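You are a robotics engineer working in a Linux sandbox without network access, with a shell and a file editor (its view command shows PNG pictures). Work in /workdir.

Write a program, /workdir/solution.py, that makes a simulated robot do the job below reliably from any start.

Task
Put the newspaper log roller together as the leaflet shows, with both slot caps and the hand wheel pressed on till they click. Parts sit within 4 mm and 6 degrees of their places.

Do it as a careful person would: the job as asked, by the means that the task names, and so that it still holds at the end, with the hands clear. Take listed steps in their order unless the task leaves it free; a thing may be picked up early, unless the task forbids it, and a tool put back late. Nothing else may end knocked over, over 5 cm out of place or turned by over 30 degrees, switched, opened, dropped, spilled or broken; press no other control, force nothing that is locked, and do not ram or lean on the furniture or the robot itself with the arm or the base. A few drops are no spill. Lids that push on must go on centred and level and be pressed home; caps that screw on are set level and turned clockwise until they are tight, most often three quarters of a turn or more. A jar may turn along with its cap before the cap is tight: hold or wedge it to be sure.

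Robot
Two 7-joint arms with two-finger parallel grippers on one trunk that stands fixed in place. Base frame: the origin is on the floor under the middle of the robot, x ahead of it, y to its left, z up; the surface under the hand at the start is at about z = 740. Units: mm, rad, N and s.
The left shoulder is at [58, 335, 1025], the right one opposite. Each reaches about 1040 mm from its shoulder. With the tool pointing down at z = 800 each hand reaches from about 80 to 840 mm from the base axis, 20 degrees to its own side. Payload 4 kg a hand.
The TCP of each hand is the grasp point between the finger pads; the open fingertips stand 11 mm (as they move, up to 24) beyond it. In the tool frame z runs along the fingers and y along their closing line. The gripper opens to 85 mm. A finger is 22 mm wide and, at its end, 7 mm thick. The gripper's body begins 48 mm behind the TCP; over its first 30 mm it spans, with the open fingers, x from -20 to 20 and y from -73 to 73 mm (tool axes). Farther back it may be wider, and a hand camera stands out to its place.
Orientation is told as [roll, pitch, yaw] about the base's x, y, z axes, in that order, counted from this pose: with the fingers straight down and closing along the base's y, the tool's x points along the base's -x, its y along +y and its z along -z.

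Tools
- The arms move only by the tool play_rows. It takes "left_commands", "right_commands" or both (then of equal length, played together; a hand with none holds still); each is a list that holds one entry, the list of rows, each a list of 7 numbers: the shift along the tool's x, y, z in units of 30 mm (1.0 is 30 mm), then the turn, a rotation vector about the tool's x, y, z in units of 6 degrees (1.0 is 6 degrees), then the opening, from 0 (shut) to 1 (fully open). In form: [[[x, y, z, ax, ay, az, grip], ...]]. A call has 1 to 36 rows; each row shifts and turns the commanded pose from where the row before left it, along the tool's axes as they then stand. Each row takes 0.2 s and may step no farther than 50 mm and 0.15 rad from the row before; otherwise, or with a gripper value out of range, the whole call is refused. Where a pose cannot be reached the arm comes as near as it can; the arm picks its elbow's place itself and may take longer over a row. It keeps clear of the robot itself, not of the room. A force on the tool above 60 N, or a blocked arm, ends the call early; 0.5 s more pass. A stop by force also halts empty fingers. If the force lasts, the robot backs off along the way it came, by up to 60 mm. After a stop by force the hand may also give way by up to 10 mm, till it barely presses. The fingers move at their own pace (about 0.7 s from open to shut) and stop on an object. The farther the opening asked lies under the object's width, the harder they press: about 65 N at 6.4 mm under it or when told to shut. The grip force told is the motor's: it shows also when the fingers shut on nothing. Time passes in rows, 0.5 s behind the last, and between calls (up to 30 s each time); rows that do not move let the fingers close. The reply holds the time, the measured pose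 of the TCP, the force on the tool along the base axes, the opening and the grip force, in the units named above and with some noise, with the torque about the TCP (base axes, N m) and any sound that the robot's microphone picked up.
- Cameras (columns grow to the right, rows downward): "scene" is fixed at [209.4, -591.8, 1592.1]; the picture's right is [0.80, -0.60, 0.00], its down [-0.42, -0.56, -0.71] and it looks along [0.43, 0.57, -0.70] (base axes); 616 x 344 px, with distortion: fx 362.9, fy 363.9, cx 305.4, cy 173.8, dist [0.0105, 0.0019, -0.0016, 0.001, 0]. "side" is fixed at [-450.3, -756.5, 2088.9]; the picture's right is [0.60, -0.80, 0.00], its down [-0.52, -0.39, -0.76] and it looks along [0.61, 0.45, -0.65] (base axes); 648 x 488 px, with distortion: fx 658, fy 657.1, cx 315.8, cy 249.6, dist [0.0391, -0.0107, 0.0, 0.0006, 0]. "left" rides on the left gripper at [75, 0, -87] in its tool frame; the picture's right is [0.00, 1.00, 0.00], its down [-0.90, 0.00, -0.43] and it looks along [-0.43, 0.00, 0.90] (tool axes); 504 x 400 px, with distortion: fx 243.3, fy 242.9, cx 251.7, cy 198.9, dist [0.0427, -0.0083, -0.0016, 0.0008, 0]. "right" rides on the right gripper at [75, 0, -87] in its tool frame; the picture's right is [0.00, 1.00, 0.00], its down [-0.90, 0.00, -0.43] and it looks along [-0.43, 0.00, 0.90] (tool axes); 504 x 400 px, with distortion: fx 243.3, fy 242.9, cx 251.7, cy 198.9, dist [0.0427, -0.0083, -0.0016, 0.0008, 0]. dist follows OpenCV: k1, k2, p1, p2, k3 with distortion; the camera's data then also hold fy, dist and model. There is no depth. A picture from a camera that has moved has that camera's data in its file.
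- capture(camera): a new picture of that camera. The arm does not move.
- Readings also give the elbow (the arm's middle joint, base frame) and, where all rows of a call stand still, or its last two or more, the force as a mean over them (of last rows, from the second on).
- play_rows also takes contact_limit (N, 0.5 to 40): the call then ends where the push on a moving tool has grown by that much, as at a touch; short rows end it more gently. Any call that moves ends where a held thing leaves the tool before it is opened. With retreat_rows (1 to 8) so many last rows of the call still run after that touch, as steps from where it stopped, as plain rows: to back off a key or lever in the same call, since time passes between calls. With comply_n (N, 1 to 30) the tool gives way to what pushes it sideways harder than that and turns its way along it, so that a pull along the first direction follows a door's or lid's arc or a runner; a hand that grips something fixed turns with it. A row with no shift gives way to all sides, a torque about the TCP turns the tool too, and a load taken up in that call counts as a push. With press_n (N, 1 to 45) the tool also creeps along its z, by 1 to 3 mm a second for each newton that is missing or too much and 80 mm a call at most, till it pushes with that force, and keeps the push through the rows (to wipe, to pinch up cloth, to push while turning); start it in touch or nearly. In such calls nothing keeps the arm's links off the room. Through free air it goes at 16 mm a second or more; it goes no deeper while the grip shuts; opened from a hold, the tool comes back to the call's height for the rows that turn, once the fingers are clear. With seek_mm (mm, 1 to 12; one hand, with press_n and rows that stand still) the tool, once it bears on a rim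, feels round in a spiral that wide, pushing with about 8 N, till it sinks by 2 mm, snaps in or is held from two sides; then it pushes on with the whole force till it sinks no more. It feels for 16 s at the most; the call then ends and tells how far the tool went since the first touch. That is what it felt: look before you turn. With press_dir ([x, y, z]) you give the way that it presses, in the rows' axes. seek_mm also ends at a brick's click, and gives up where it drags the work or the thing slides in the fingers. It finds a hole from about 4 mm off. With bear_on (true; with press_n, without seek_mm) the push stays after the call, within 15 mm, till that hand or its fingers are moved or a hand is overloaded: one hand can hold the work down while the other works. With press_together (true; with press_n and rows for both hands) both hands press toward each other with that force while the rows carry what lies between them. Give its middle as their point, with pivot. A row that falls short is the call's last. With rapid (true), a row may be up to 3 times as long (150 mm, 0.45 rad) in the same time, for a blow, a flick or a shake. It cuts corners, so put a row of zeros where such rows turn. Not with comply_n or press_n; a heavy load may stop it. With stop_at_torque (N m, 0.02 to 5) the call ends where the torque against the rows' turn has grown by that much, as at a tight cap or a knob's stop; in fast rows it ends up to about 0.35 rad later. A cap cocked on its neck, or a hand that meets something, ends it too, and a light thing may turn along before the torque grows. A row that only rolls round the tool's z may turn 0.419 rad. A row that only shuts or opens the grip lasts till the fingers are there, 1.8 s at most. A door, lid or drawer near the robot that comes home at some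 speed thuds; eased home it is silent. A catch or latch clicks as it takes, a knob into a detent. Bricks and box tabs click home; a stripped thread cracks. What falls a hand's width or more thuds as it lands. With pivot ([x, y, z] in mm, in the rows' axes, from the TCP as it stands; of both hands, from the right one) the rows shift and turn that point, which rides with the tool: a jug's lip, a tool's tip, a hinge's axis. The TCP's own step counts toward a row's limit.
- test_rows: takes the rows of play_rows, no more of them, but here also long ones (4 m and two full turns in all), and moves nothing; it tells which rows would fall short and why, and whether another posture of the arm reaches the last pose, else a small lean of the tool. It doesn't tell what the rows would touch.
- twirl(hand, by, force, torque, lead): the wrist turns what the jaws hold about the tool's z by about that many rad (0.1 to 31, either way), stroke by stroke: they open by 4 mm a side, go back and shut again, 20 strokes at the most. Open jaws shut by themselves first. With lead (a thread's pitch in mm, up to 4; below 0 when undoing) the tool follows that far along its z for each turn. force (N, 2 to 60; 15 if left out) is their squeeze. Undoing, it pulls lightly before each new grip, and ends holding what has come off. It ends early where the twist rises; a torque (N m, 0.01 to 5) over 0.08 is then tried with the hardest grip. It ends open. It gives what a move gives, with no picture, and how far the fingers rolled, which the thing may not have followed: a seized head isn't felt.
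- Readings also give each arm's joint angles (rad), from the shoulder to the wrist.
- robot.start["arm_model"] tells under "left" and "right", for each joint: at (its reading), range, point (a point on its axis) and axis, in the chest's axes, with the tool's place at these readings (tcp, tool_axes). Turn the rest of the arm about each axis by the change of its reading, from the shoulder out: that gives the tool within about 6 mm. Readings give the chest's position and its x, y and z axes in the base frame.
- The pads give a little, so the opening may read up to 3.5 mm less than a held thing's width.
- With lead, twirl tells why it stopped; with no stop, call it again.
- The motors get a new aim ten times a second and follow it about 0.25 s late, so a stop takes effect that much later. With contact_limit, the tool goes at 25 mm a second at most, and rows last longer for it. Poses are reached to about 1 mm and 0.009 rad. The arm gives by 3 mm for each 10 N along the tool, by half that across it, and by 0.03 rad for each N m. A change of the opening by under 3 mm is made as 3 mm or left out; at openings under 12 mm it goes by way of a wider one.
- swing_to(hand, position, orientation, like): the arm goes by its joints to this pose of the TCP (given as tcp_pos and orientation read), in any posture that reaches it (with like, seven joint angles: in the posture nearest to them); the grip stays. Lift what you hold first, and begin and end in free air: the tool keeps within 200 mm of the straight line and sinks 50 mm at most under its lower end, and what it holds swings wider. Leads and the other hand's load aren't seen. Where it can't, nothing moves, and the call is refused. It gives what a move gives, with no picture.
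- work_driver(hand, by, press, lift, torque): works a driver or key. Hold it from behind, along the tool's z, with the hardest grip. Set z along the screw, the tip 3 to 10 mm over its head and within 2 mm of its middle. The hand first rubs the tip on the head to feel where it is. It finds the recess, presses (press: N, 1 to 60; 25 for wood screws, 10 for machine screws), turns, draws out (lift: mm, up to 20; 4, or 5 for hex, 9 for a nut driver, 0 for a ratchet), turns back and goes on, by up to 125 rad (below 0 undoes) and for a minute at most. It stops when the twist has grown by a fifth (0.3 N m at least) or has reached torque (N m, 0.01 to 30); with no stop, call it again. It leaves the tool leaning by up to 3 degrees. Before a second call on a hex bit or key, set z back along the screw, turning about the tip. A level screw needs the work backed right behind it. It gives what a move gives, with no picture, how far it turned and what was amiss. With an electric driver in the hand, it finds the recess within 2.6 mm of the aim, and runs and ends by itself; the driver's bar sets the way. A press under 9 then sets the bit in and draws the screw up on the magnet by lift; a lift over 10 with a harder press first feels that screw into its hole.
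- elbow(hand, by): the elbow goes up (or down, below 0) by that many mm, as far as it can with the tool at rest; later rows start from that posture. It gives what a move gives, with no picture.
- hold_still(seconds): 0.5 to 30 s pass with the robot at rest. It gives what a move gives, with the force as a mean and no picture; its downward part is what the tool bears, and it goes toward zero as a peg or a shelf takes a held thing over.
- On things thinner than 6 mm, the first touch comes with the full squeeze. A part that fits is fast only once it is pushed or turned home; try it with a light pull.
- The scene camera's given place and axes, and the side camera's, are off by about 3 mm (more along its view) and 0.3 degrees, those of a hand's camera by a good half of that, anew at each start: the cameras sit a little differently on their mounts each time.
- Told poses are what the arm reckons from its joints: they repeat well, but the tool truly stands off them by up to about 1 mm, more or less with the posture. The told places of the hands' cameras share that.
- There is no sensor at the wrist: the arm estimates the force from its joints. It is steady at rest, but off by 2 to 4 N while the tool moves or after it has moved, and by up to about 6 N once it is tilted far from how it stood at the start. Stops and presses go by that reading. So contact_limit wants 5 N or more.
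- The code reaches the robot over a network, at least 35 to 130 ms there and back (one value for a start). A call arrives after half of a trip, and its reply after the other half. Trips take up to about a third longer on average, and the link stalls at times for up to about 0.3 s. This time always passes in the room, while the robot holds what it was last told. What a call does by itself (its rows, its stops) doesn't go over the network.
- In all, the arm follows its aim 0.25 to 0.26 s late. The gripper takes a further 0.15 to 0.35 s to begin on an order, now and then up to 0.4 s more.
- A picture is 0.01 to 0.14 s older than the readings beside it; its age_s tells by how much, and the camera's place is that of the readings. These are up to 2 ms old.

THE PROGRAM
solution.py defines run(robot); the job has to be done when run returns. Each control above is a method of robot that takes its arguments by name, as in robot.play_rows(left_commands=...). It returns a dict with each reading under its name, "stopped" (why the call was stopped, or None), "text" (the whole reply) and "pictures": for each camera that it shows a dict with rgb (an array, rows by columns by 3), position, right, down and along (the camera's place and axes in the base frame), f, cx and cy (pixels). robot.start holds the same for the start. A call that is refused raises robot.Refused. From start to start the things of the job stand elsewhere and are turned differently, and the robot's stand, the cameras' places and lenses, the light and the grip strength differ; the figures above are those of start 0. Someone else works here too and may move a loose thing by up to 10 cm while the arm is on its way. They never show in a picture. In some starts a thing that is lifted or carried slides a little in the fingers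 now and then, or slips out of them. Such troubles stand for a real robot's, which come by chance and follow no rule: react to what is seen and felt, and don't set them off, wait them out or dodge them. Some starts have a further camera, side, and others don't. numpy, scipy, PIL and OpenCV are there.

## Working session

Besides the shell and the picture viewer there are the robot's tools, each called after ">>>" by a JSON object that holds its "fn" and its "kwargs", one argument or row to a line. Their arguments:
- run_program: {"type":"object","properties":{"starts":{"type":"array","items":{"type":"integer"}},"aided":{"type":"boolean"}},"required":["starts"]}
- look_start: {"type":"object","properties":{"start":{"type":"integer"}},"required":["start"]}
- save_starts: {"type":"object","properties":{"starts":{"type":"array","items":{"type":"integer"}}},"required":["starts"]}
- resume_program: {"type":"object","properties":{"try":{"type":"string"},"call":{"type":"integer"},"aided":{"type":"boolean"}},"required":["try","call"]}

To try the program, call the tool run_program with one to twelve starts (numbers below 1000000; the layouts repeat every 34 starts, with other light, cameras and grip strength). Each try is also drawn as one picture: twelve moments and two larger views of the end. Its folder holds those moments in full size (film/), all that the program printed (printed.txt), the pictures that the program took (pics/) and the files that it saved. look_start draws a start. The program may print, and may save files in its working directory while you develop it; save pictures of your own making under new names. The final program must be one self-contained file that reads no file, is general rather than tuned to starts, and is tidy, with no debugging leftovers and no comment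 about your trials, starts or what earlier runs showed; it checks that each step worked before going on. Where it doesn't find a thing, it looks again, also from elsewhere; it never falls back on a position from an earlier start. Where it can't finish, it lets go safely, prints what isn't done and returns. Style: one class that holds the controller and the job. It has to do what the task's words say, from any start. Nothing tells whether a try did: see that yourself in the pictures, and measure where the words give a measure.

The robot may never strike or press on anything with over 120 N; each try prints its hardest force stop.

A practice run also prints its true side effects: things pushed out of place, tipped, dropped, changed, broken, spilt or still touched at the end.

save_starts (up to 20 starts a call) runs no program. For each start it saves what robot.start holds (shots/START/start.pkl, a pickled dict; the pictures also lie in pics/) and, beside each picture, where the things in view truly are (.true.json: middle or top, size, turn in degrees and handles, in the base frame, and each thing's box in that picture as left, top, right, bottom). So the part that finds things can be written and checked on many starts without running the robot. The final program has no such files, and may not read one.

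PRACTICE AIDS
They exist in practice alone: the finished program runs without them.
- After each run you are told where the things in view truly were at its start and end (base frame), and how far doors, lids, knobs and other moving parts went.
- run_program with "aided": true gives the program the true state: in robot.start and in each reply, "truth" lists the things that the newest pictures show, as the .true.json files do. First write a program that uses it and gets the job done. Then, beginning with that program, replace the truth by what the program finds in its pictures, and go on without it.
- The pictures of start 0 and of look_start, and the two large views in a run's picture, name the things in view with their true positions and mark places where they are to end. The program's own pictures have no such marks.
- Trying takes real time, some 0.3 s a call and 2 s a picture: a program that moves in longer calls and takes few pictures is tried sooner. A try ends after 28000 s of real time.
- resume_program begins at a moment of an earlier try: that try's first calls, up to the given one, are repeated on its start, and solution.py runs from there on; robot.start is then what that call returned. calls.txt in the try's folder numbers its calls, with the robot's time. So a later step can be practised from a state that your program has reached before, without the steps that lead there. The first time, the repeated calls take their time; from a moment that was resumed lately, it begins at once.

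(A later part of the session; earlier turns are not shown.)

```bash
cd /workdir && cat src/d_reach.py src/e_job.py
```

```text
# Reaching and holding

DOWN = np.diag([-1.0, 1.0, -1.0, 1.0])
UPPER_ARM, FOREARM, WRIST = 420.7, 314.4, 309.5
OPEN = 85


def hand_pose(x, y, z, yaw, lean_x=0, lean_y=0):
    """The tool's pose: fingers down, turned by yaw, then leaned about the base's x and y."""
    return pose((x, y, z), (lean_x, lean_y, 0)) @ pose(turn=(0, 0, yaw)) @ DOWN


def arm_state(shoulder, tools):
    """For tool poses: the way from shoulder to wrist, the yaw that suits the wrist best, and the twist from it."""
    arm = tools[..., :3, 3] - WRIST * tools[..., :3, 2] - shoulder
    easy = np.arctan2(arm[..., 1], arm[..., 0]) + np.pi
    yaw = np.arctan2(-tools[..., 1, 0] - tools[..., 0, 1], tools[..., 1, 1] - tools[..., 0, 0])
    return arm, easy, (yaw - easy + np.pi) % (2 * np.pi) - np.pi


def stance(shoulder, T):
    """The arguments of hand_pose() for this pose, with the yaw that the wrist can reach."""
    _, easy, twist = arm_state(shoulder, T)
    lean = np.cross(T[:3, 2], UP)
    lean *= np.arctan2(norm(lean), -T[2, 2]) / (norm(lean) + 1e-12)
    return np.r_[T[:3, 3], easy + twist, lean[:2]]


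def strain(shoulder, tools, most_twist=2.6):
    """How awkward these tool poses are for the arm; infinite where it cannot take them."""
    arm, _, twist = arm_state(shoulder, tools)
    stretch, level = norm(arm, axis=-1), norm(arm[..., :2], axis=-1)
    slope = np.arctan2(arm[..., 2], level) - np.arccos(np.clip(
        (FOREARM ** 2 + stretch ** 2 - UPPER_ARM ** 2) / (2 * FOREARM * stretch), -1, 1))
    bend = np.arccos(np.clip(np.cos(slope) * (arm[..., :2] * tools[..., :2, 2]).sum(-1) / level
                             + np.sin(slope) * tools[..., 2, 2], -1, 1))
    lean = np.arccos(np.clip(-tools[..., 2, 2], -1, 1))
    possible = (stretch > 290) & (stretch < 726) & (np.abs(twist) < most_twist) & (bend > 0.25) & (bend < 1.97) & (lean < 1.15)
    return np.where(possible, (lean / 0.45) ** 2 + (twist / 2.2) ** 4 + np.maximum(stretch - 690, 0) / 50, np.inf)


def within_reach(shoulder, T):
    """This pose, leaned outward as far as the arm needs it."""
    axis = np.cross(T[:3, 3] - shoulder, UP)
    for lean in np.arange(0, 1.1, 0.04):
        leaned = pose(T[:3, 3], lean * axis / norm(axis)) @ shifted(T, -T[:3, 3])
        if np.isfinite(strain(shoulder, leaned, np.pi)):
            return leaned
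    raise RuntimeError(f'{T[:3, 3].round()} is out of reach')


def path(shoulder, poses, step, turn=0.14):
    """The poses, at most so far apart, on the way from the first of these through all others."""
    stances = [stance(shoulder, T) for T in poses]
    for a, b in zip(stances, stances[1:]):
        count = int(max(norm((b - a)[:3]) / step, (abs(b[3] - a[3]) + norm((b - a)[4:])) / turn)) + 1
        yield from (hand_pose(*(a + (b - a) * k / count)) for k in range(1, count + 1))


def clearance(points, tools, things):
    """How near these points of the hand come to the things and the table, in any of these tool poses."""
    least = np.inf
    for tool in tools:
        placed = carry(tool, points)
        least = min(least, placed[:, 2].min() - TABLE)
        for thing in things:
            local = carry(inv(thing.T), placed)
            near = norm(local - thing.shape.centre, axis=1) < thing.shape.radius + 30
            if near.any():
                least = min(least, gap(thing.shape.walls, local[near]).min())
    return least


def grasps(kind):
    """The ways to hold a part so that the camera sees its end: the tool's pose in its axes, and a cost."""
    for hold in kind.grips:
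        across, other = np.eye(3)[hold.axis], np.eye(3)[1 - hold.axis]
        for point, (rank, bite), side, angle in product(hold.points, enumerate(hold.bites), (1, -1), range(0, 360, 6)):
            z = turned(hold.axis, angle)[:3, :3] @ -UP
            T = pose(point + z * (bite - tip_reach(hold.width)))
            T[:3, :3] = np.column_stack([np.cross(side * across, z), side * across, z])
            corners = carry(inv(T), kind.shape.body[0]) - CAMERA
            if (corners[:, 0] < 0.16 * corners[:, 2]).all():
                skews = [pose(point, other * np.radians(skew)) @ pose(np.negative(point)) for skew in SKEWS]
                yield Data(T=T, hold=hold, skews=np.array(skews), cost=rank + abs(point[1]) / 30 + (hold is not kind.grips[0]))


SKEWS = np.array([0, 4, -4, 8, -8, 12, -12, 16, -16])


def plans(shoulders, part, goal, approach):
    """The grasps with which an arm reaches the part, its goal, and the goal shifted by the approach.

    A part on the bare table may be taken with the pads a little askew; it rights itself between them.
    """
    twins, count = np.array(part.kind.twins), 1 if rests_of([part]) else len(SKEWS)
    lift = np.array([SAME, pose(UP * 25)])[:, None]
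    for grasp, hand in product(grasps(part.kind), HANDS):
        places = goal @ twins @ grasp.T
        ends = strain(shoulders[hand], np.array([places, shifted(places, approach)])).max(0)
        if np.isinf(ends.min()):
            continue
        takes = (twins[:, None] @ grasp.skews[:count] @ grasp.T).reshape(-1, 4, 4)
        starts = strain(shoulders[hand], lift @ part.T @ takes).max(0) + np.tile((SKEWS[:count] / 5) ** 2, len(twins))
        for i, k in product(np.argsort(starts)[:4], np.argsort(ends)[:4]):
            if np.isfinite(cost := starts[i] + ends[k] + grasp.cost):
                yield Data(hand=hand, part=part, hold=grasp.hold, grasp=grasp.T, take=takes[i], twin=twins[k], cost=cost)


# The controller and the job

# Where each hand's camera looks over the table: its place, its yaw and its outward tilt in degrees.
SURVEY = dict(right=[(600, -280, 1150, 180, 12), (770, -300, 1150, 180, 15), (690, -60, 1180, 180, 40),
                     (650, 0, 1150, 180, 12), (650, -20, 1040, 250, 12)],
              left=[(560, 430, 1150, 180, 12), (770, 430, 1150, 180, 18), (740, 170, 1150, 180, 28),
                    (570, 110, 1150, 180, 12), (650, 100, 1040, 110, 12)])
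PARKED = dict(left=hand_pose(330, 480, 1060, 3.5), right=hand_pose(330, -480, 1060, 2.8))


class Assembler:
    """Drives the two arms, keeps a model of the table, and works through the leaflet."""

    def __init__(self, robot):
        self.robot, self.state = robot, robot.start
        self.shoulders = {hand: np.array([58, side * 335, 1025.0]) for hand, side in zip(HANDS, (1, -1))}
        self.aims = {hand: self.tool(hand) for hand in HANDS}
        self.openings = dict.fromkeys(HANDS, OPEN)
        self.mounts = dict.fromkeys(HANDS, SAME)
        self.machine, self.scenery, self.loose = [], [], []
        self.hand = self.held = None

    # Moving

    def tool(self, hand=None):
        hand = hand or self.hand
        T = pose(self.state[f'{hand}_tcp_pos'])
        T[:3, :3] = Rotation.from_euler('xyz', self.state[f'{hand}_orientation']).as_matrix()
        return T @ DOWN

    def reading(self, name):
        return self.state[f'{self.hand}_{name}']

    def play(self, changes, **options):
        """Plays these changes of the tool's pose as rows; returns why they were stopped, if they were."""
        rows = [[*(T[:3, 3] / 30).tolist(), *(turn_of(T) / np.radians(6)).tolist(), self.openings[self.hand] / OPEN]
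                for T in changes]
        for first in range(0, len(rows), 36):
            self.state = self.robot.play_rows(**{f'{self.hand}_commands': [rows[first:first + 36]]}, **options)
            if self.state['stopped']:
                break
        return self.state['stopped']

    def move(self, *targets, step=40, **options):
        """Moves the tool through these poses; returns why it was stopped, if it was."""
        start = self.aims[self.hand]
        poses = [start, *path(self.shoulders[self.hand], [start, *targets], step)]
        stopped = self.play([inv(a) @ b for a, b in zip(poses, poses[1:])], **options)
        far = max(apart(start, T)[0] for T in targets) > 40
        self.aims[self.hand] = self.tool() if stopped or far else targets[-1]
        return stopped

    def go(self, *targets, **options):
        """Moves through free air, and makes sure that the hand has arrived with its load."""
        stopped = self.move(*targets, **options)
        if self.held and not self.holding():
            raise RuntimeError(f'the {self.held.kind.name} has left the fingers')
        if stopped or apart(self.tool(), targets[-1])[0] > 20:
            raise RuntimeError(f'the {self.hand} hand did not arrive ({stopped})')

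    def jaws(self, opening):
        self.openings[self.hand] = min(opening, OPEN)
        self.play([SAME, SAME])

    def holding(self):
        return abs(self.reading('grip_width') - self.held.hold.width) < 4 and self.reading('grip_force') > 8

    def things(self, but=None):
        return [t for t in self.machine + self.scenery + self.loose + rests_of(self.loose) if t is not but]

    def travel(self, target):
        """Goes up, over and down to this pose, as low as clears everything."""
        shoulder, start = self.shoulders[self.hand], self.aims[self.hand]
        points = hand_points(round(self.reading('grip_width')))
        if self.held:
            points = np.vstack([points, carry(self.held.in_hand, self.held.shape.points[::3])])
        for height in range(int(min(start[2, 3], target[2, 3])), 1150, 20):
            over = [within_reach(shoulder, shifted(T, UP * max(height - T[2, 3], 0))) for T in (start, target)]
            if clearance(points, [over[0], *path(shoulder, over, 25)], self.things()) > 25:
                return self.go(*over, target)
        raise RuntimeError(f'there is no free way to {target[:3, 3].round()}')

    def unwind(self):
        """Turns both wrists away from the ends of their travel."""
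        for self.hand, side in (('right', 1), ('left', -1)):
            self.play([pose(turn=UP * side * self.reading('joint angles')[6] / 16)] * 8)
            self.aims[self.hand] = self.tool()

    def use(self, hand):
        """Makes this hand the working one, after the other has gone out of the way."""
        if self.hand not in (None, hand):
            self.travel(PARKED[self.hand])
        self.hand = hand

    # Looking

    def look(self):
        picture = self.robot.capture(camera=self.hand)['pictures'][self.hand]
        return view_of(picture, self.hand, self.tool(), self.reading('grip_width'), self.mounts[self.hand])

    def survey(self):
        """Pictures of the whole table, from both hands."""
        views = []
        for hand in ('right', 'left'):
            self.use(hand)
            for *place, yaw, tilt in SURVEY[hand]:
                T = turned(2, yaw) @ turned(1, tilt) @ DOWN
                self.go(shifted(T, place - carry(T, CAMERA)))
                views.append(self.look())
        return views

    def take_stock(self):
        """Finds the base, the leaflet's stand and the parts, and calibrates the cameras."""
        self.unwind()
        views = self.survey()
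        base = find(BASE, views, [])
        if base is None:
            raise RuntimeError('the base is not to be seen')
        self.mounts = calibrate(views, base)
        self.machine = [base]
        self.scenery = list(filter(None, [find(LEAFLET, views, self.machine)]))
        for kind in (TROUGH, CHEEK, CHEEK, WHEEL, ROLLER, SPINDLE, BOARD, CAP, CAP):
            hints = [thing_at(kind, roller.T @ pose((x, 0, -5)) @ twin, kind.lies[0]) for roller in self.loose
                     if kind is SPINDLE and roller.kind is ROLLER for x in (-56, 56) for twin in HALF_TURN]
            self.loose += filter(None, [find(kind, views, self.things(), hints)])

    def still_there(self, part, views):
        """Measures a loose part afresh; tells whether it lies about where it was."""
        others = [t for t in self.things(but=part) if not (t.shape is part.way.rest and apart(t.T, part.T)[0] < 80)]
        seen = find(part.kind, views, others, [thing_at(part.kind, part.T, part.way)])
        if seen is None:
            return False
        print('   seen', round(seen.score, 2), np.round(mismatch(part.kind, seen.T, part.T), 1), end='')
        part.T = min((seen.T @ twin for twin in part.kind.twins), key=lambda T: apart(T, part.T)[1])
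        return True

    def measure_load(self):
        """Measures the held part in the fingers; returns the base's pose as this picture shows it."""
        view, held, tool = self.look(), self.held, self.tool()
        seen = in_fingers(view, held, self.scenery + self.loose)
        held.in_hand = inv(tool) @ seen.T
        machine = [Data(**vars(thing)) for thing in self.machine]
        fit([(view, thing) for thing in machine], [freedom(machine, machine[0].T, (1.5, 1.5, 0.7), (0.1, 0.1, 0.4))],
            machine + [seen] + self.scenery + self.loose)
        slide = held.in_hand @ inv(held.gripped)
        print('\n   load', slide[:3, 3].round(1), np.degrees(turn_of(slide)).round(1), round(seen.proof.score, 2),
              'drift', (machine[0].T - self.machine[0].T)[:3, 3].round(1), end='')
        return machine[0].T

    # Picking and placing

    def choose(self, step):
        """The easiest plan for this step in which the hand touches nothing else."""
        goal = self.machine[0].T @ step.T
        approach = -goal[:3, :3] @ step.way * (step.depth + 7)
        parts = [part for part in self.loose if part.kind is step.kind]
        options = [plan for part in parts for plan in plans(self.shoulders, part, goal, approach)]
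        things = self.things()
        for plan in sorted(options, key=lambda plan: plan.cost)[:1500]:
            width = plan.hold.width
            pick, place = plan.part.T @ plan.take, shifted(goal @ plan.twin @ plan.grasp, UP * step.let_go)
            rise = [UP * height for height in (0, 12, 30, 60)]
            if (clearance(hand_points(width + 5), [shifted(place, s) for s in rise + [approach]], things) > 1.5
                    and clearance(hand_points(width), [pick], [t for t in things if t is not plan.part]) > 2):
                for plan.opening in (width + 26, width + 18, width + 12):
                    if clearance(hand_points(plan.opening), [shifted(pick, s) for s in rise], things) > 2.5:
                        return plan
        raise RuntimeError(f'there is no way to bring the {step.kind.name} to its place')

    def pick(self, plan):
        part = plan.part
        self.use(plan.hand)
        self.travel(within_reach(self.shoulders[self.hand], shifted(part.T @ plan.take, UP * 70)))
        self.jaws(plan.opening)
        views = [self.look()]
        if not self.still_there(part, views):
            raise RuntimeError(f'the {part.kind.name} is not where it was')
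        self.go(shifted(part.T @ plan.take, UP * 25), part.T @ plan.take, step=10, contact_limit=12)
        if not self.still_there(part, views + [self.look()]):
            raise RuntimeError(f'the {part.kind.name} is not where it was')
        self.go(part.T @ plan.take, step=5)
        self.jaws(plan.hold.shut)
        self.loose = [thing for thing in self.loose if thing is not part]
        self.scenery += rests_of([part])
        self.held = Data(kind=part.kind, shape=part.shape, hold=plan.hold, gripped=inv(plan.grasp), in_hand=inv(plan.grasp))
        self.go(shifted(self.aims[self.hand], UP * 25), step=9)

    def place(self, plan, step):
        shoulder, base = self.shoulders[self.hand], self.machine[0].T
        way = base[:3, :3] @ step.way

        def tool_for(short):
            return shifted(base @ step.T @ plan.twin @ inv(self.held.in_hand), -way * short)

        self.travel(within_reach(shoulder, shifted(tool_for(step.depth + 7), UP * 25)))
        base = self.measure_load()
        self.go(tool_for(step.depth + 7), step=10)
        for _ in range(3):
            base = self.measure_load()
            off = apart(self.tool(), tool_for(step.depth + 7))
            self.go(tool_for(step.depth + 7), step=10)
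            if np.less(off, (1.5, 1)).all():
                break
        stopped = self.move(tool_for(step.let_go - 1.5), step=3, contact_limit=8)
        print('\n   inserted', bool(stopped), (self.tool() - tool_for(0))[:3, 3].round(1), self.reading('wrist_force'))
        if step.click:
            for force in (15, 25, 35, 45):
                self.play([SAME] * 4, press_n=force, press_dir=(self.tool()[:3, :3].T @ way).tolist())
                print('   pressed', force, (self.tool() - tool_for(0))[:3, 3].round(1), self.reading('wrist_force'), self.state['text'][-100:].replace('\n', '|'))
                if 'click' in self.state['text']:
                    break
            self.aims[self.hand] = shifted(self.tool(), way * 0.57 * force)
            self.move(self.tool(), step=8)
            print('   unloaded', (self.tool() - tool_for(0))[:3, 3].round(1), self.reading('wrist_force'))
        self.measure_load()
        self.jaws(plan.hold.width + 5)
        self.held = None
        self.go(within_reach(shoulder, shifted(self.tool(), UP * 25)), step=9)
        self.go(within_reach(shoulder, shifted(self.tool(), UP * 45)))
        self.jaws(OPEN)
        self.look()
        self.machine.append(thing_at(step.kind, self.machine[0].T @ step.T))

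    def run(self):
        self.take_stock()
        for step in STEPS:
            plan = self.choose(step)
            print('\n', step.kind.name, plan.hand, round(plan.cost, 1), plan.hold.width, plan.opening, plan.grasp[:3, 3].round(0), plan.grasp[:3, 2].round(2))
            self.pick(plan)
            self.place(plan, step)
        self.travel(PARKED[self.hand])


def run(robot):
    Assembler(robot).run()
```

```bash
cd /workdir && for f in build.py exp.py tail.py logs.py t1.py p1.py v1.py v2.py v8.py v9.py x1.py; do echo "#### $f"; cat dev/$f; done; cat runs/015_start30/printed.txt | head -40
```

```text
#### build.py
import sys,glob
s=''.join(open(f).read() for f in sorted(glob.glob('/workdir/src/*.py')))
if 'final' not in sys.argv: s+=open('/workdir/dev/tail.py').read()
open('/workdir/solution.py','w').write(s)
#### exp.py
import sys,glob
s=''.join(open(f).read() for f in sorted(glob.glob('/workdir/src/*.py')))
open('/workdir/solution.py','w').write(s+'\n'+open(sys.argv[1]).read()+open('/workdir/dev/tail.py').read())
#### tail.py


# ---- development recorder (not part of the final program)
import pickle as _pickle, time as _time
class _Recorder:
    def __init__(s, robot):
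        s._r = robot; s.start = robot.start; s.Refused = robot.Refused; s.log = [('start', {}, robot.start)]
    def __getattr__(s, name):
        def call(**kw):
            r = getattr(s._r, name)(**kw); s.log.append((name, kw, r)); return r
        return call
_run = run
def run(robot):
    rec = _Recorder(robot); t0 = _time.process_time()
    try: _run(rec)
    finally:
        _pickle.dump(rec.log, open('log.pkl', 'wb')); print('cpu', round(_time.process_time() - t0, 1), 'calls', len(rec.log), 'pictures', sum(n == 'capture' for n, _, _ in rec.log))
#### logs.py
import pickle, numpy as np, cv2, sys
def log(run): return pickle.load(open(f'{run}/log.pkl','rb'))
def shots(run):
    out=[]; st=None
    for i,(n,kw,r) in enumerate(log(run)):
        if 't' in r: st=r
        if n=='capture': out.append((i,kw['camera'],r['pictures'][kw['camera']],st,r.get('truth')))
    return out
def sheet(run,idx=None,out='view/a.png',cols=4,s=1.0,gamma=.8):
    S=shots(run); ims=[]
    for k,(i,h,p,st,_) in enumerate(S):
        if idx is not None and k not in idx: continue
        im=cv2.resize(p['rgb'][...,::-1],None,fx=s,fy=s,interpolation=cv2.INTER_CUBIC); im=(255*(im/255)**gamma).astype(np.uint8)
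        cv2.putText(im,f'{k} (call {i}) {h} t={st["t"]}',(5,15),0,.5,(0,0,255),1); ims.append(im)
    while len(ims)%cols: ims.append(ims[0]*0)
    cv2.imwrite(out,np.vstack([np.hstack(ims[i:i+cols]) for i in range(0,len(ims),cols)]))
if __name__=='__main__':
    a=sys.argv; idx=eval(a[2]) if len(a)>2 else None
    sheet(a[1],idx,cols=int(a[3]) if len(a)>3 else 4,s=float(a[4]) if len(a)>4 else 1)
#### t1.py
# trace of calls with the true pose of the thing nearest the hand, in the tool's frame
from v8 import *
L=log(sys.argv[1]); lo,hi=map(int,sys.argv[2:4]); st=None; h='right'
for i,(n,kw,r) in enumerate(L):
    if 't' in r: st=r
    h=kw.get('camera') or ('left' if 'left_commands' in kw else 'right' if 'right_commands' in kw else h)
    if not lo<=i<=hi: continue
    T=tool_of(st,h); s=''
    c=[t for t in r.get('truth') or [] if t['name'] in KINDS]
    if c:
        t=min(c,key=lambda t:norm(t['centre']-T[:3,3])); s=f"{t['name']} {carry(inv(T),t['centre']).round(1)} at {t['centre']} yaw {t['yaw']} tilt {t['tilt']}"
    o={k:v for k,v in kw.items() if 'commands' not in k and k not in('camera','press_dir')}
    if n=='capture': print(i,'PIC',s)
    else: print(i,h[0],st['t'],T[:3,3],'w',st[h+'_grip_width'],st[h+'_grip_force'],'F',st[h+'_wrist_force'],o or '',(r.get('stopped') or '')[:70],{k:v for k,v in r.items() if 'sound' in k or 'hear' in k} or '', s if '-a' in sys.argv else '')
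#### p1.py
# offline planner test on survey logs, with true poses
from v2 import *
exec(''.join(open(f'src/{n}.py').read() for n in ('d_reach','e_job')))
np.set_printoptions(suppress=True,precision=2,linewidth=200)
BASES={0:(640,0),1:(640,0),2:(640,-100),4:(640,0),5:(690,50),13:(690,-50),15:(690,50),17:(640,0),25:(640,-100),27:(690,100),28:(690,-100),30:(640,50)}
for s in map(int,sys.argv[1:]):
    L=log(f'runs/010_start{s}'); A=Assembler(Data(start=L[0][2])); truth={(t['name'],tuple(t['centre'])):t for _,_,r in L for t in r.get('truth') or []}.values()
    A.machine=[thing_at(BASE,pose((*BASES[s],740)))]
    for t in truth:
        for k in (TROUGH,CHEEK,WHEEL,ROLLER,SPINDLE,BOARD,CAP):
            if k.name==t['name']: A.loose.append(thing_at(k,true_pose(k,t),k.lies[0]))
        if t['name']=='leaflet': A.scenery=[thing_at(LEAFLET,true_pose(LEAFLET,t))]
    out=[]
    for st in STEPS:
        t0=time.time()
        try: p=A.choose(st)
        except RuntimeError as e: out.append(f'{st.kind.name} NONE'); p=Data(part=[q for q in A.loose if q.kind is st.kind][0])
        else:
            pk=p.part.T@p.take; pl=A.machine[0].T@st.T@p.twin@p.grasp; ln=lambda T:round(np.degrees(np.arccos(min(1,-T[2,2])))); tw=lambda T:round(np.degrees(arm_state(A.shoulders[p.hand],T)[2]))
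            out.append(f'{st.kind.name[-5:]} {p.hand[0]} c{p.cost:.1f} w{p.hold.width}+{p.opening-p.hold.width} l{ln(pk)}/{ln(pl)} t{tw(pk)}/{tw(pl)} {time.time()-t0:.0f}s')
        A.loose=[q for q in A.loose if q is not p.part]; A.scenery+=rests_of([p.part]); A.machine.append(thing_at(st.kind,A.machine[0].T@st.T))
    print(s,' | '.join(out))
#### v1.py
import sys,time; sys.path.insert(0,'dev')
from logs import *
exec(''.join(open(f'src/{n}.py').read() for n in ('a_geo','b_parts','c_vision')))
DOWN=np.diag([-1.,1,-1])
def tool_of(st,h):
    T=pose(st[h+'_tcp_pos']); T[:3,:3]=Rotation.from_euler('xyz',st[h+'_orientation']).as_matrix()@DOWN; return T
def views_of(run,idx=None,mount=None):
    out=[]
    for k,(i,h,p,st,tr) in enumerate(shots(run)):
        if idx is not None and k not in idx: continue
        v=view_of(p,h,tool_of(st,h),st[h+'_grip_width'],np.eye(4) if mount is None else mount[h]); v.hand=h; v.truth=tr; v.rgb=p['rgb']; v.st=st; out.append(v)
    return out
def draw(v,things,s=2,others=None,gamma=.8):
    im=cv2.resize(v.rgb[...,::-1],None,fx=s,fy=s,interpolation=cv2.INTER_CUBIC); im=(255*(im/255)**gamma).astype(np.uint8)
    for t in things:
        P,_,_=edges_in_sight(v,t,things if others is None else others)
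        if len(P):
            for u in project(v,P): cv2.circle(im,tuple(np.round(((u+.5)*s-.5)*16).astype(int)),10,(0,0,255),-1,cv2.LINE_AA,4)
    return im
def tile(ims,cols,out='view/a.png'):
    ims=list(ims)
    while len(ims)%cols: ims.append(ims[0]*0)
    cv2.imwrite(out,np.vstack([np.hstack(ims[i:i+cols]) for i in range(0,len(ims),cols)]))
def classes(v):
    im=np.zeros((*v.image.shape[:2],3),np.uint8)+230
    for k,c in dict(steel=(200,150,200),dark=(0,0,0),wood=(40,110,170),yellow=(0,230,255),green=(0,160,0),blue=(255,60,0)).items(): im[v.colours[k]]=c
    return im
if __name__=='__main__':
    ims=[]
    for s,idx in((28,(0,3,4,5)),(4,(0,3,4,8)),(13,(1,3,6,9)),(0,(0,3,7,9))):
        ims+=[classes(v) for v in views_of(f'runs/010_start{s}',idx)]
    tile(ims,4)
#### v2.py
from v1 import *
def true_pose(kind,t):
    yaw=t['yaw']+(90 if kind in(TROUGH,BOARD) else 0 if kind is WHEEL else 90 if kind in(CAP,CHEEK,LEAFLET) else 180)
    T=pose(t['centre'],(0,0,np.radians(yaw)))
    if kind is SPINDLE: T=T@pose((0,14,0))
    if kind is LEAFLET: T[2,3]=740
    return T
def error(th,truth):
    c=[true_pose(th.kind,t) for t in truth if t['name']==th.kind.name]
    if not c: return None
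    T=min(c,key=lambda T:norm(T[:3,3]-th.T[:3,3])); return (th.T[:3,3]-T[:3,3]).round(1).tolist(),round(mismatch(th.kind,T,th.T)[1],1)
if __name__=='__main__':
  np.set_printoptions(suppress=True,precision=2,linewidth=200)
  for s in sys.argv[1:]:
    vs=views_of(f'runs/010_start{s}'); truth=[t for v in vs for t in v.truth]; t0=time.time()
    base=find(BASE,vs[2:4],[]); m=calibrate(vs,base); things=[base]; print('start',s,base.T[:3,3],m['left'][:3,3],m['right'][:3,3],round(time.time()-t0,1))
    for kind in (LEAFLET,TROUGH,CHEEK,CHEEK,WHEEL,ROLLER,SPINDLE,BOARD,CAP,CAP):
        t0=time.time(); hints=[]
        if kind is SPINDLE: hints=[thing_at(kind,th.T@pose((x,0,-5))@tw,kind.lies[0]) for x in(-56,56) for tw in HALF_TURN]
        th=find(kind,vs,things,hints)
        if th is None: print('  ',kind.name,'none'); continue
        p=th.proof; e=error(th,truth)
        if e is None or max(map(abs,e[0]))>1.5 or e[1]>1.2 or th.score<.6 or time.time()-t0>5: print(f'   {kind.name:16s} {time.time()-t0:4.1f}s way {[w is th.way for w in kind.lies].index(True)} seen {p.seen:.1f} col {p.colour:.2f} edge {p.edges:.2f}',e and (e[0],float(e[1])))
        things.append(th)
        things+=rests_of([th])
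    tile([draw(v,things,1) for v in vs],4)
#### v8.py
from v2 import *
np.set_printoptions(suppress=True,precision=2,linewidth=200)
KINDS={k.name:k for k in (TROUGH,CHEEK,WHEEL,ROLLER,SPINDLE,BOARD,CAP)}
if __name__=='__main__':
  for s in (0,1,2,4,5,13,15,17,25,27,28,30):
    vs=views_of(f'runs/010_start{s}'); truth={(t['name'],tuple(t['centre'])):t for v in vs for t in v.truth}.values()
    base=find(BASE,vs[2:4],[]); m=calibrate(vs,base)
    parts=[thing_at(KINDS[t['name']],true_pose(KINDS[t['name']],t),KINDS[t['name']].lies[0]) for t in truth if t['name'] in KINDS and t['name']!='winding spindle']
    own={h:[v for v in vs if v.hand==h] for h in HANDS}
    allt=parts+[base]+rests_of(parts)
    fr=[freedom(own[h],None,(2,2,4),.3) for h in HANDS]+[freedom([base],base.T,(5,5,5),(0,0,2))]+[freedom([p],p.T,(.05,.05,0),(0,0,.3)) for p in parts]+[freedom([v],None,.4,.03) for v in vs]
    mv=fit([(v,t) for v in vs for t in parts+[base]],fr,allt,(3,3,2,2,1.5,1.5))
    print(s,'base',base.T[:3,3],np.degrees(turn_of(base.T)[2]).round(2),'mount change',mv[0,:3],np.degrees(mv[0,3:]),mv[1,:3],np.degrees(mv[1,3:]))
#### v9.py
# face-offset fit of the models against truth
from v8 import *
def true_things(v):
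    out=[]
    for t in v.truth:
        if t['name'] in KINDS:
            k=KINDS[t['name']]; T=true_pose(k,t); on=abs(T[2,3]-740-k.lies[0].T[2,3])<.6
            if t['tilt'] in (0,90): out.append(thing_at(k,T,k.lies[0] if on else None))
    return out
def face_fit(kind,data,minw=15):
    ids={}; rows=[]
    for v,th,allt in data:
        P,al,w=edges_in_sight(v,th,allt)
        if len(P)<3: continue
        L=carry(inv(th.T),P); j=np.array([norm(th.shape.points-l,axis=1).argmin() for l in L])
        px,n,off,st=find_edges(v,P,al,2.5); w=w*np.clip((st-2.5)/10,0,1)/(1+(off/1.2)**2)**2
        sl=np.column_stack([((project(v,P+d)-px)*n).sum(1)/.01 for d in .01*np.eye(3)])@th.T[:3,:3]
        for k,i in enumerate(j):
            n1,n2=th.shape.normals[0][i],th.shape.normals[1][i]
            if th.shape.smooth[i] or abs(n1).max()<.85 or abs(n2).max()<.85: continue
            D=np.linalg.pinv(np.array([n1,n2])); key=lambda n:(tuple(np.round(n,1)+0),round(float(n@L[k]),1))
            rows.append((ids.setdefault(key(n1),len(ids)),ids.setdefault(key(n2),len(ids)),sl[k]@D[:,0],sl[k]@D[:,1],off[k],w[k]))
    H=np.eye(len(ids))*.5; g=np.zeros(len(ids))
    for a,b,ja,jb,o,w in rows:
        H[np.ix_([a,b],[a,b])]+=w*np.outer([ja,jb],[ja,jb]); g[[a,b]]+=w*o*np.array([ja,jb])
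    x=np.linalg.solve(H,g); sd=np.sqrt(np.diag(inv(H)))
    print(kind.name,' '.join(f'{"".join(("-" if c<0 else "+")+a for c,a in zip(k[0],"xyz") if abs(c)>.25)}@{k[1]}:{x[i]:+.1f}' for k,i in sorted(ids.items()) if sd[i]<.2))
def prepare(run,bpos,idx=None):
    vs=views_of(run); base=find(BASE,vs[2:4],[]); calibrate(vs,base) if False else None
    m=calibrate(vs[:10],base)
    for v in vs[10:]: v.T=v.T@m[v.hand]
    print('base',base.T[:3,3],m['left'][:3,3],m['right'][:3,3])
    return vs
if __name__=='__main__':
    run=sys.argv[1]; vs=prepare(run,None); base=thing_at(BASE,pose((*eval(sys.argv[2]),740))); data=[]
    for k,v in enumerate(vs):
        tt=true_things(v); allt=tt+[base]+rests_of(tt); v.allt=allt; v.tt=tt
        mv=fit([(v,t) for t in tt+[base] if (t.way or t is base) and t.kind is not SPINDLE],[freedom([v],None,.5,.05)],allt,(3,2,2))
        if k>=10: data+=[(v,t,allt) for t in tt+[base] if t.way or t is base]
    for kind in (BASE,TROUGH,CHEEK,CAP,BOARD): face_fit(kind,[d for d in data if d[1].kind is kind])
    from v5 import crop
    tile([crop(vs[i],vs[i].allt,min(vs[i].tt,key=lambda t:norm(t.T[:3,3]-vs[i].gripper.T[:3,3])).T[:3,3]+[0,0,25],95,4) for i in eval(sys.argv[3])],3)
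#### x1.py
def run(robot):
    np.set_printoptions(suppress=True,precision=1)
    A=Assembler(robot); A.hand='left'; A.openings['left']=0; H=A.tool(); known=set(A.state)|{'stopped','text','truth','pictures'}
    def tr():
        c=[t for t in A.state['truth'] if t['name']=='slot cap']; t=min(c,key=lambda t:norm(t['centre']-A.tool()[:3,3])); return t['centre'],t['tilt']
    for dx,dy in [(-3.5,0),(-2.5,0),(0,0),(1,0),(2,0),(0,2),(-2,-3),(1,-2),(-3,2.5)]:
        T=shifted(H,(dx,dy,0)); A.move(T,step=3); p=A.tool()[:3,3]
        st=A.move(shifted(T,(0,0,-17)),step=2,contact_limit=7); q=A.tool()[:3,3]; t0=A.state['t']
        A.play([SAME]*2,press_n=10,seek_mm=4)
        print(dx,dy,q,'->',A.tool()[:3,3],round(A.state['t']-t0,1),tr(),A.reading('wrist_force'),A.state['stopped'],{k:v for k,v in A.state.items() if k not in known})
        A.aims['left']=shifted(A.tool(),(0,0,-5))
        A.move(shifted(A.tool(),(0,0,H[2,3]-A.tool()[2,3]+5)),step=5); A.aims['left']=A.tool()
-3.5 0 [636.2 162.2 905.8] -> [639.4 163.4 897.4] 7.0 ([640.0, 164.0, 877.0], 1) [-1.9, 0.2, 0.8] stopped in row 2 (left hand): it sank and bears again, or is held from two sides; the commanded pose is now the measured one {'left_mean force': [-2.22, 0.58, 6.7], 'right_mean force': [0.72, -0.41, -0.37], 'the left tool went since the first touch': [2.6, 1.9, -8.6], 'stopped in row 2 (left hand)': 'it sank and bears again, or is held from two sides; the commanded pose is now the measured one'}
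-2.5 0 [637.5 162.2 905.8] -> [639.5 162.3 897.2] 3.8 ([640.0, 162.0, 877.0], 0) [-1.2, 3.1, 0.9] stopped in row 2 (left hand): it sank and bears again, or is held from two sides; the commanded pose is now the measured one {'left_mean force': [-2.8, 1.12, 5.18], 'right_mean force': [0.58, -0.37, -0.26], 'the left tool went since the first touch': [1.6, 0.1, -8.6], 'stopped in row 2 (left hand)': 'it sank and bears again, or is held from two sides; the commanded pose is now the measured one'}
0 0 [640.3 162.9 905.1] -> [639.5 163.7 897.2] 3.3 ([641.0, 164.0, 877.0], 0) [0.6, 2.2, 0.0] stopped in row 2 (left hand): it sank and bears again, or is held from two sides; the commanded pose is now the measured one {'left_mean force': [-1.73, 1.28, 5.67], 'right_mean force': [0.44, -0.31, 0.16], 'the left tool went since the first touch': [-0.7, 0.6, -8.0], 'stopped in row 2 (left hand)': 'it sank and bears again, or is held from two sides; the commanded pose is now the measured one'}
1 0 [640.3 162.9 905.3] -> [638.4 160.8 897.3] 7.7 ([639.0, 161.0, 877.0], 0) [-0.1, 0.4, -1.4] stopped in row 2 (left hand): it sank and bears again, or is held from two sides; the commanded pose is now the measured one {'left_mean force': [-3.39, 0.73, 7.14], 'right_mean force': [0.36, -0.17, 0.36], 'the left tool went since the first touch': [-2.0, -2.4, -8.2], 'stopped in row 2 (left hand)': 'it sank and bears again, or is held from two sides; the commanded pose is now the measured one'}
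2 0 [641.4 163.4 905.7] -> [638.3 163.8 896.9] 4.6 ([640.0, 164.0, 877.0], 1) [-0.5, 0.6, 1.8] stopped in row 2 (left hand): it sank and bears again, or is held from two sides; the commanded pose is now the measured one {'left_mean force': [-0.93, 1.09, 6.55], 'right_mean force': [0.18, -0.14, 0.32], 'the left tool went since the first touch': [-3.1, 0.3, -8.7], 'stopped in row 2 (left hand)': 'it sank and bears again, or is held from two sides; the commanded pose is now the measured one'}
0 2 [640.1 164.1 905.8] -> [638.2 160.6 897.2] 12.0 ([639.0, 161.0, 877.0], 1) [-0.6, 1.4, 1.2] stopped in row 2 (left hand): it sank and bears again, or is held from two sides; the commanded pose is now the measured one {'left_mean force': [-1.79, 1.27, 6.84], 'right_mean force': [0.31, -0.21, 0.34], 'the left tool went since the first touch': [-2.0, -3.9, -8.7], 'stopped in row 2 (left hand)': 'it sank and bears again, or is held from two sides; the commanded pose is now the measured one'}
-2 -3 [637.7 159.7 905.1] -> [638.3 160.3 897.1] 3.1 ([639.0, 160.0, 877.0], 1) [-3.1, 2.9, 0.5] stopped in row 2 (left hand): it sank and bears again, or is held from two sides; the commanded pose is now the measured one {'left_mean force': [-2.45, 2.49, 4.69], 'right_mean force': [0.24, -0.44, 0.09], 'the left tool went since the first touch': [0.6, 0.3, -7.8], 'stopped in row 2 (left hand)': 'it sank and bears again, or is held from two sides; the commanded pose is now the measured one'}
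1 -2 [640.7 160.1 906.1] -> [638.2 161.1 896.9] 4.4 ([640.0, 161.0, 877.0], 1) [-1.3, 1.9, 0.8] stopped in row 2 (left hand): it sank and bears again, or is held from two sides; the commanded pose is now the measured one {'left_mean force': [-0.89, 1.86, 6.94], 'right_mean force': [0.29, -0.53, 0.16], 'the left tool went since the first touch': [-2.7, 0.6, -8.9], 'stopped in row 2 (left hand)': 'it sank and bears again, or is held from two sides; the commanded pose is now the measured one'}
-3 2.5 [637.1 165.8 905.7] -> [636.7 165.8 905.5] 17.2 ([638.0, 166.0, 886.0], 1) [0.6, -0.9, 7.5] None {'left_mean force': [-0.73, 0.9, 6.82], 'right_mean force': [0.42, -0.56, 0.13], 'the left tool went since the first touch': [-0.6, 0.0, -0.2]}
cpu 0.2 calls 37 pictures 0
```

```bash
cd /workdir && ls runs/013_start30 view | head -60; cat runs/013_start30/printed.txt | head -120
```

```text
runs/013_start30:
calls.txt
film
film.png
log.pkl
pics
printed.txt
solution.py

view:
a.png
b.png
leaf0.png
leaf1.png
leaf2.png
leaf3.png
leaf4.png
leaf5.png
leaf6.png

 water trough right 0.2 55 81 [ 0.  1. 15.] [ 0.   -0.1  -0.99]
   seen 0.55 [0.4 0.2]   seen 0.56 [0.3 0.1]
   load [ 5.2 -0.   4.1] [ 0.1 -4.2 -0.3] 0.79 drift [-0.1  0.3 -1.7]
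   load [4.7 0.1 0.2] [ 0.1  5.  -0.3] 0.76 drift [-0.2 -0.2 -1.7]
   load [-0.3 -0.  -3.5] [ 0.   0.6 -0.2] 0.68 drift [-0.3  0.1 -1.3]
   load [0.3 0.1 3.5] [ 0.  -0.  -0.3] 0.73 drift [-0.7 -0.1 -0.6]
   inserted False [ 0.5  0.1 -1.1] [2.0, 0.6, 3.0]

   load [0.2 0.1 3.3] [ 0.  -0.  -0.2] 0.75 drift [-0.4 -0.1 -1.8]
 side cheek left 0.3 12 38 [ 1.  0. 55.] [-0.1   0.   -0.99]
   seen 0.74 [0.3 1.3]   seen 0.84 [0.2 0.2]
   load [-0.8 -0.1  0.9] [-0.2 -0.3 -0. ] 0.83 drift [ 0.1 -0.4 -1.2]
   load [-0.4 -0.3  0.5] [ 0.  -0.2 -0.1] 0.83 drift [ 0.2 -0.3 -0.8]
   inserted False [ 0.4 -0.7  0.4] [1.5, 0.3, 0.6]

   load [ 0.1 -0.1 -0.1] [-0.   0.5 -0. ] 0.72 drift [ 0.3 -0.3 -0.3]
 side cheek left 0.0 12 38 [ 0.  0. 55.] [ 0.  0. -1.]
   seen 0.67 [0.4 0.1]   seen 0.78 [0.2 0.4]
   load [0.1 0.  0.5] [ 0.  -0.3  0. ] 0.83 drift [ 0.3 -0.7 -0.9]
   load [ 4.2  0.2 12. ] [-0.3 -0.5  0.1] 0.86 drift [ 0.4 -0.7 -0.4]
   load [-0.1 -0.   0.1] [-0.1 -0.1 -0. ] 0.82 drift [ 0.2 -0.9 -0.9]
   load [-0.2  0.   0.1] [-0.  -0.1  0. ] 0.82 drift [ 0.2 -0.8 -0.5]
   inserted False [0.1 0.  0.1] [-0.9, -1.9, 0.7]

   load [0.2 0.  0.1] [-0.1  0.   0. ] 0.75 drift [ 0.3 -0.9 -0. ]
 winding spindle right 1.7 22 48 [  0. -22. -17.] [0.   0.1  0.99]
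   seen 0.55 [1.1 0. ]   seen 0.59 [0.2 0. ]
   load [0.3 0.5 1.1] [-0.2 -0.6  0. ] 0.89 drift [-0.5  0.7 -1. ]
   load [-0.2  0.7  3.3] [-0.3 -0.6  0. ] 0.93 drift [-0.3  0.3 -0.4]
   load [0.8 0.6 1.7] [-0.2 -0.8 -0. ] 0.98 drift [-0.   0.5 -0.5]
   load [-0.6  0.7  1.6] [-0.3 -2.  -0. ] 0.92 drift [-0.1  0.5 -0.7]
   inserted False [-0.1  0.8  0.3] [-2.1, -0.7, 1.8]

   load [-0.5  0.5  1.3] [-0.2 -1.2 -0. ] 0.94 drift [-0.2  0.2 -0.8]
 pressure roller right 1.0 32 58 [  0. -20. -14.] [0. 0. 1.]
   seen 0.68 [0.7 0. ]   seen 0.75 [0.1 0. ]
   load [0.5 0.1 2.4] [-0.   0.1  0. ] 0.88 drift [-0.  -0.2 -1.2]
   load [ 0.3 -0.   2.2] [-0.   0.2  0. ] 0.88 drift [ 0.1 -0.3 -0.8]
   inserted False [-0.5 -0.9 -0.2] [3.2, -1.2, -0.9]

   load [ 0.6 -0.1  0.8] [-0.  -0.7  0.1] 0.87 drift [ 0.1  0.2 -0.9]
 slot cap left 1.5 19 45 [ 2.  0. 23.] [-0.1   0.   -0.99]
   seen 0.78 [0.6 0.5]   seen 0.75 [0.1 0.2]
   load [-1.5 -0.2  4.7] [ 0.1 -0.3 -0.1] 0.83 drift [-0.  -0.3 -1. ]
   load [-1.5 -0.3  5.1] [ 0.1 -0.5 -0.1] 0.92 drift [ 0.2 -0.2 -0.4]
   inserted False [-0.2 -0.3  0.8] [-0.8, 1.2, 4.6]
   pressed 15 [-0.4 -1.   0.2] [-3.0, 1.9, 13.7] : [-0.5, -0.1, 1024.6]|chest axes: [[1.0, 0.0, 0.0004], [0.0, 1.0, -0.0001], [-0.0004, 0.0001, 1.0]]
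   pressed 25 [-0.2 -1.  -0.5] [-6.5, 3.9, 24.4] 0, 1024.9]|chest axes: [[1.0, 0.0, 0.0006], [0.0, 1.0, -0.0001], [-0.0006, 0.0001, 1.0]]|heard: snap
   pressed 35 [-0.1 -2.  -0.6] [-9.3, 5.5, 34.9] n: [-1.0, 0.1, 1024.9]|chest axes: [[1.0, 0.0, 0.0009], [0.0, 1.0, -0.0002], [-0.0009, 0.0002, 1.0]]
   pressed 45 [-0.  -2.4 -0.8] [-10.6, 6.2, 43.9] n: [-1.1, 0.3, 1024.8]|chest axes: [[1.0, 0.0, 0.0011], [0.0, 1.0, -0.0002], [-0.0011, 0.0002, 1.0]]
   unloaded [ 0.2 -2.4 -0.7] [-5.0, 0.3, 13.3]

   load [-1.4 -0.3  5.8] [ 0.2 -3.5 -0.1] 0.88 drift [ 0.2 -0.3 -0.9]
 slot cap left 0.1 19 45 [ 0.  0. 19.] [ 0.  0. -1.]
   seen 0.76 [1.  0.3]   seen 0.73 [0.1 0.1]
   load [-0.4  0.1  4.4] [-0.1 -0.7  0. ] 0.9 drift [ 0.8 -0.7 -0.3]
   load [-0.3  0.   3.2] [-0.   0.1  0. ] 0.88 drift [ 0.4 -0.3 -0.8]
   inserted True [-0.5 -0.7  9.6] [-2.8, 0.9, 0.5]
   pressed 15 [-0.2 -0.6  9.6] [-5.5, 1.5, 15.0] : [-0.4, -0.1, 1024.8]|chest axes: [[1.0, 0.0, 0.0004], [0.0, 1.0, 0.0001], [-0.0004, -0.0001, 1.0]]
   pressed 25 [-0.1 -0.9  9.5] [-8.8, 2.2, 25.0] : [-0.6, -0.1, 1024.8]|chest axes: [[1.0, 0.0, 0.0007], [0.0, 1.0, 0.0001], [-0.0007, -0.0001, 1.0]]
   pressed 35 [ 1.2 -0.8  1.2] [-5.5, 1.0, 22.6] : [-0.6, -0.1, 1024.8]|chest axes: [[1.0, 0.0, 0.0006], [0.0, 1.0, 0.0001], [-0.0006, -0.0001, 1.0]]
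   pressed 45 [ 1.5 -1.2  0.8] [-14.5, 1.9, 43.3] : [-1.2, -0.2, 1024.8]|chest axes: [[1.0, 0.0, 0.0013], [0.0, 1.0, 0.0002], [-0.0013, -0.0002, 1.0]]
   unloaded [ 1.5 -1.2  1. ] [-3.3, 0.7, 10.5]

   load [-3.9  0.1  0.1] [-0.   0.1  0. ] 0.87 drift [ 0.4 -0.7 -0.9]
 feed board left 0.5 36 62 [  0. -12.  22.] [ 0.  0. -1.]
   seen 0.83 [1.1 0.2]   seen 0.89 [0.2 0. ]
   load [-0.5  0.1  1.4] [-0.  -0.2 -0.1] 0.99 drift [ 0.3 -0.1 -1.2]
   load [-0.6  0.1  1.1] [-0.  -0.2 -0. ] 0.98 drift [ 0.   0.1 -0.8]
   inserted False [-0.1  0.4  8.2] [-0.4, 1.3, -0.4]

   load [-0.7  0.2  1.3] [-0.1 -0.1 -0. ] 0.96 drift [ 0.3  0.3 -0.8]
 hand wheel right 0.4 52 78 [ 0. -8. 10.] [ 0.  0. -1.]
   seen 0.67 [0.7 1.1]   seen 0.7 [0.1 0.1]
   load [-1.   0.1  3.7] [-0.  -0.2  0. ] 0.86 drift [ 0.4  0.2 -1.1]
   load [-0.9 -0.1  4.1] [ 0.  -0.2  0. ] 0.8 drift [-0.2  0.1 -0.8]
   inserted False [-0.6  1.4 -0.2] [1.3, -2.7, -3.1]
   pressed 15 [ 0.8  2.8 -0.7] [-0.3, -13.6, -2.0] position: [0.2, -0.3, 1024.8]|chest axes: [[1.0, 0.0, 0.0], [0.0, 1.0, 0.0003], [0.0, -0.0003, 1.0]]
   pressed 25 [ 1.7  3.8 -0.8] [-3.0, -23.3, 0.3] n: [0.1, -0.5, 1024.8]|chest axes: [[1.0, 0.0, 0.0001], [0.0, 1.0, 0.0005], [-0.0001, -0.0005, 1.0]]
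   pressed 35 [ 2.4  5.2 -0.3] [-5.6, -33.9, 3.7] 8, 1024.7]|chest axes: [[1.0, 0.0, 0.0002], [0.0, 1.0, 0.0008], [-0.0002, -0.0008, 1.0]]|heard: snap
   pressed 45 [ 2.8  5.8 -0.2] [-8.3, -41.9, 3.0] on: [-0.0, -1.0, 1024.7]|chest axes: [[1.0, 0.0, 0.0003], [0.0, 1.0, 0.001], [-0.0003, -0.001, 1.0]]
   unloaded [ 1.   4.6 -2.1] [-1.7, -13.9, -1.2]

   load [-0.1  0.  -0.1] [-0.  0.  0.] 0.0 drift [ 0.1  0.1 -0.2]cpu 74.0 calls 238 pictures 70
```

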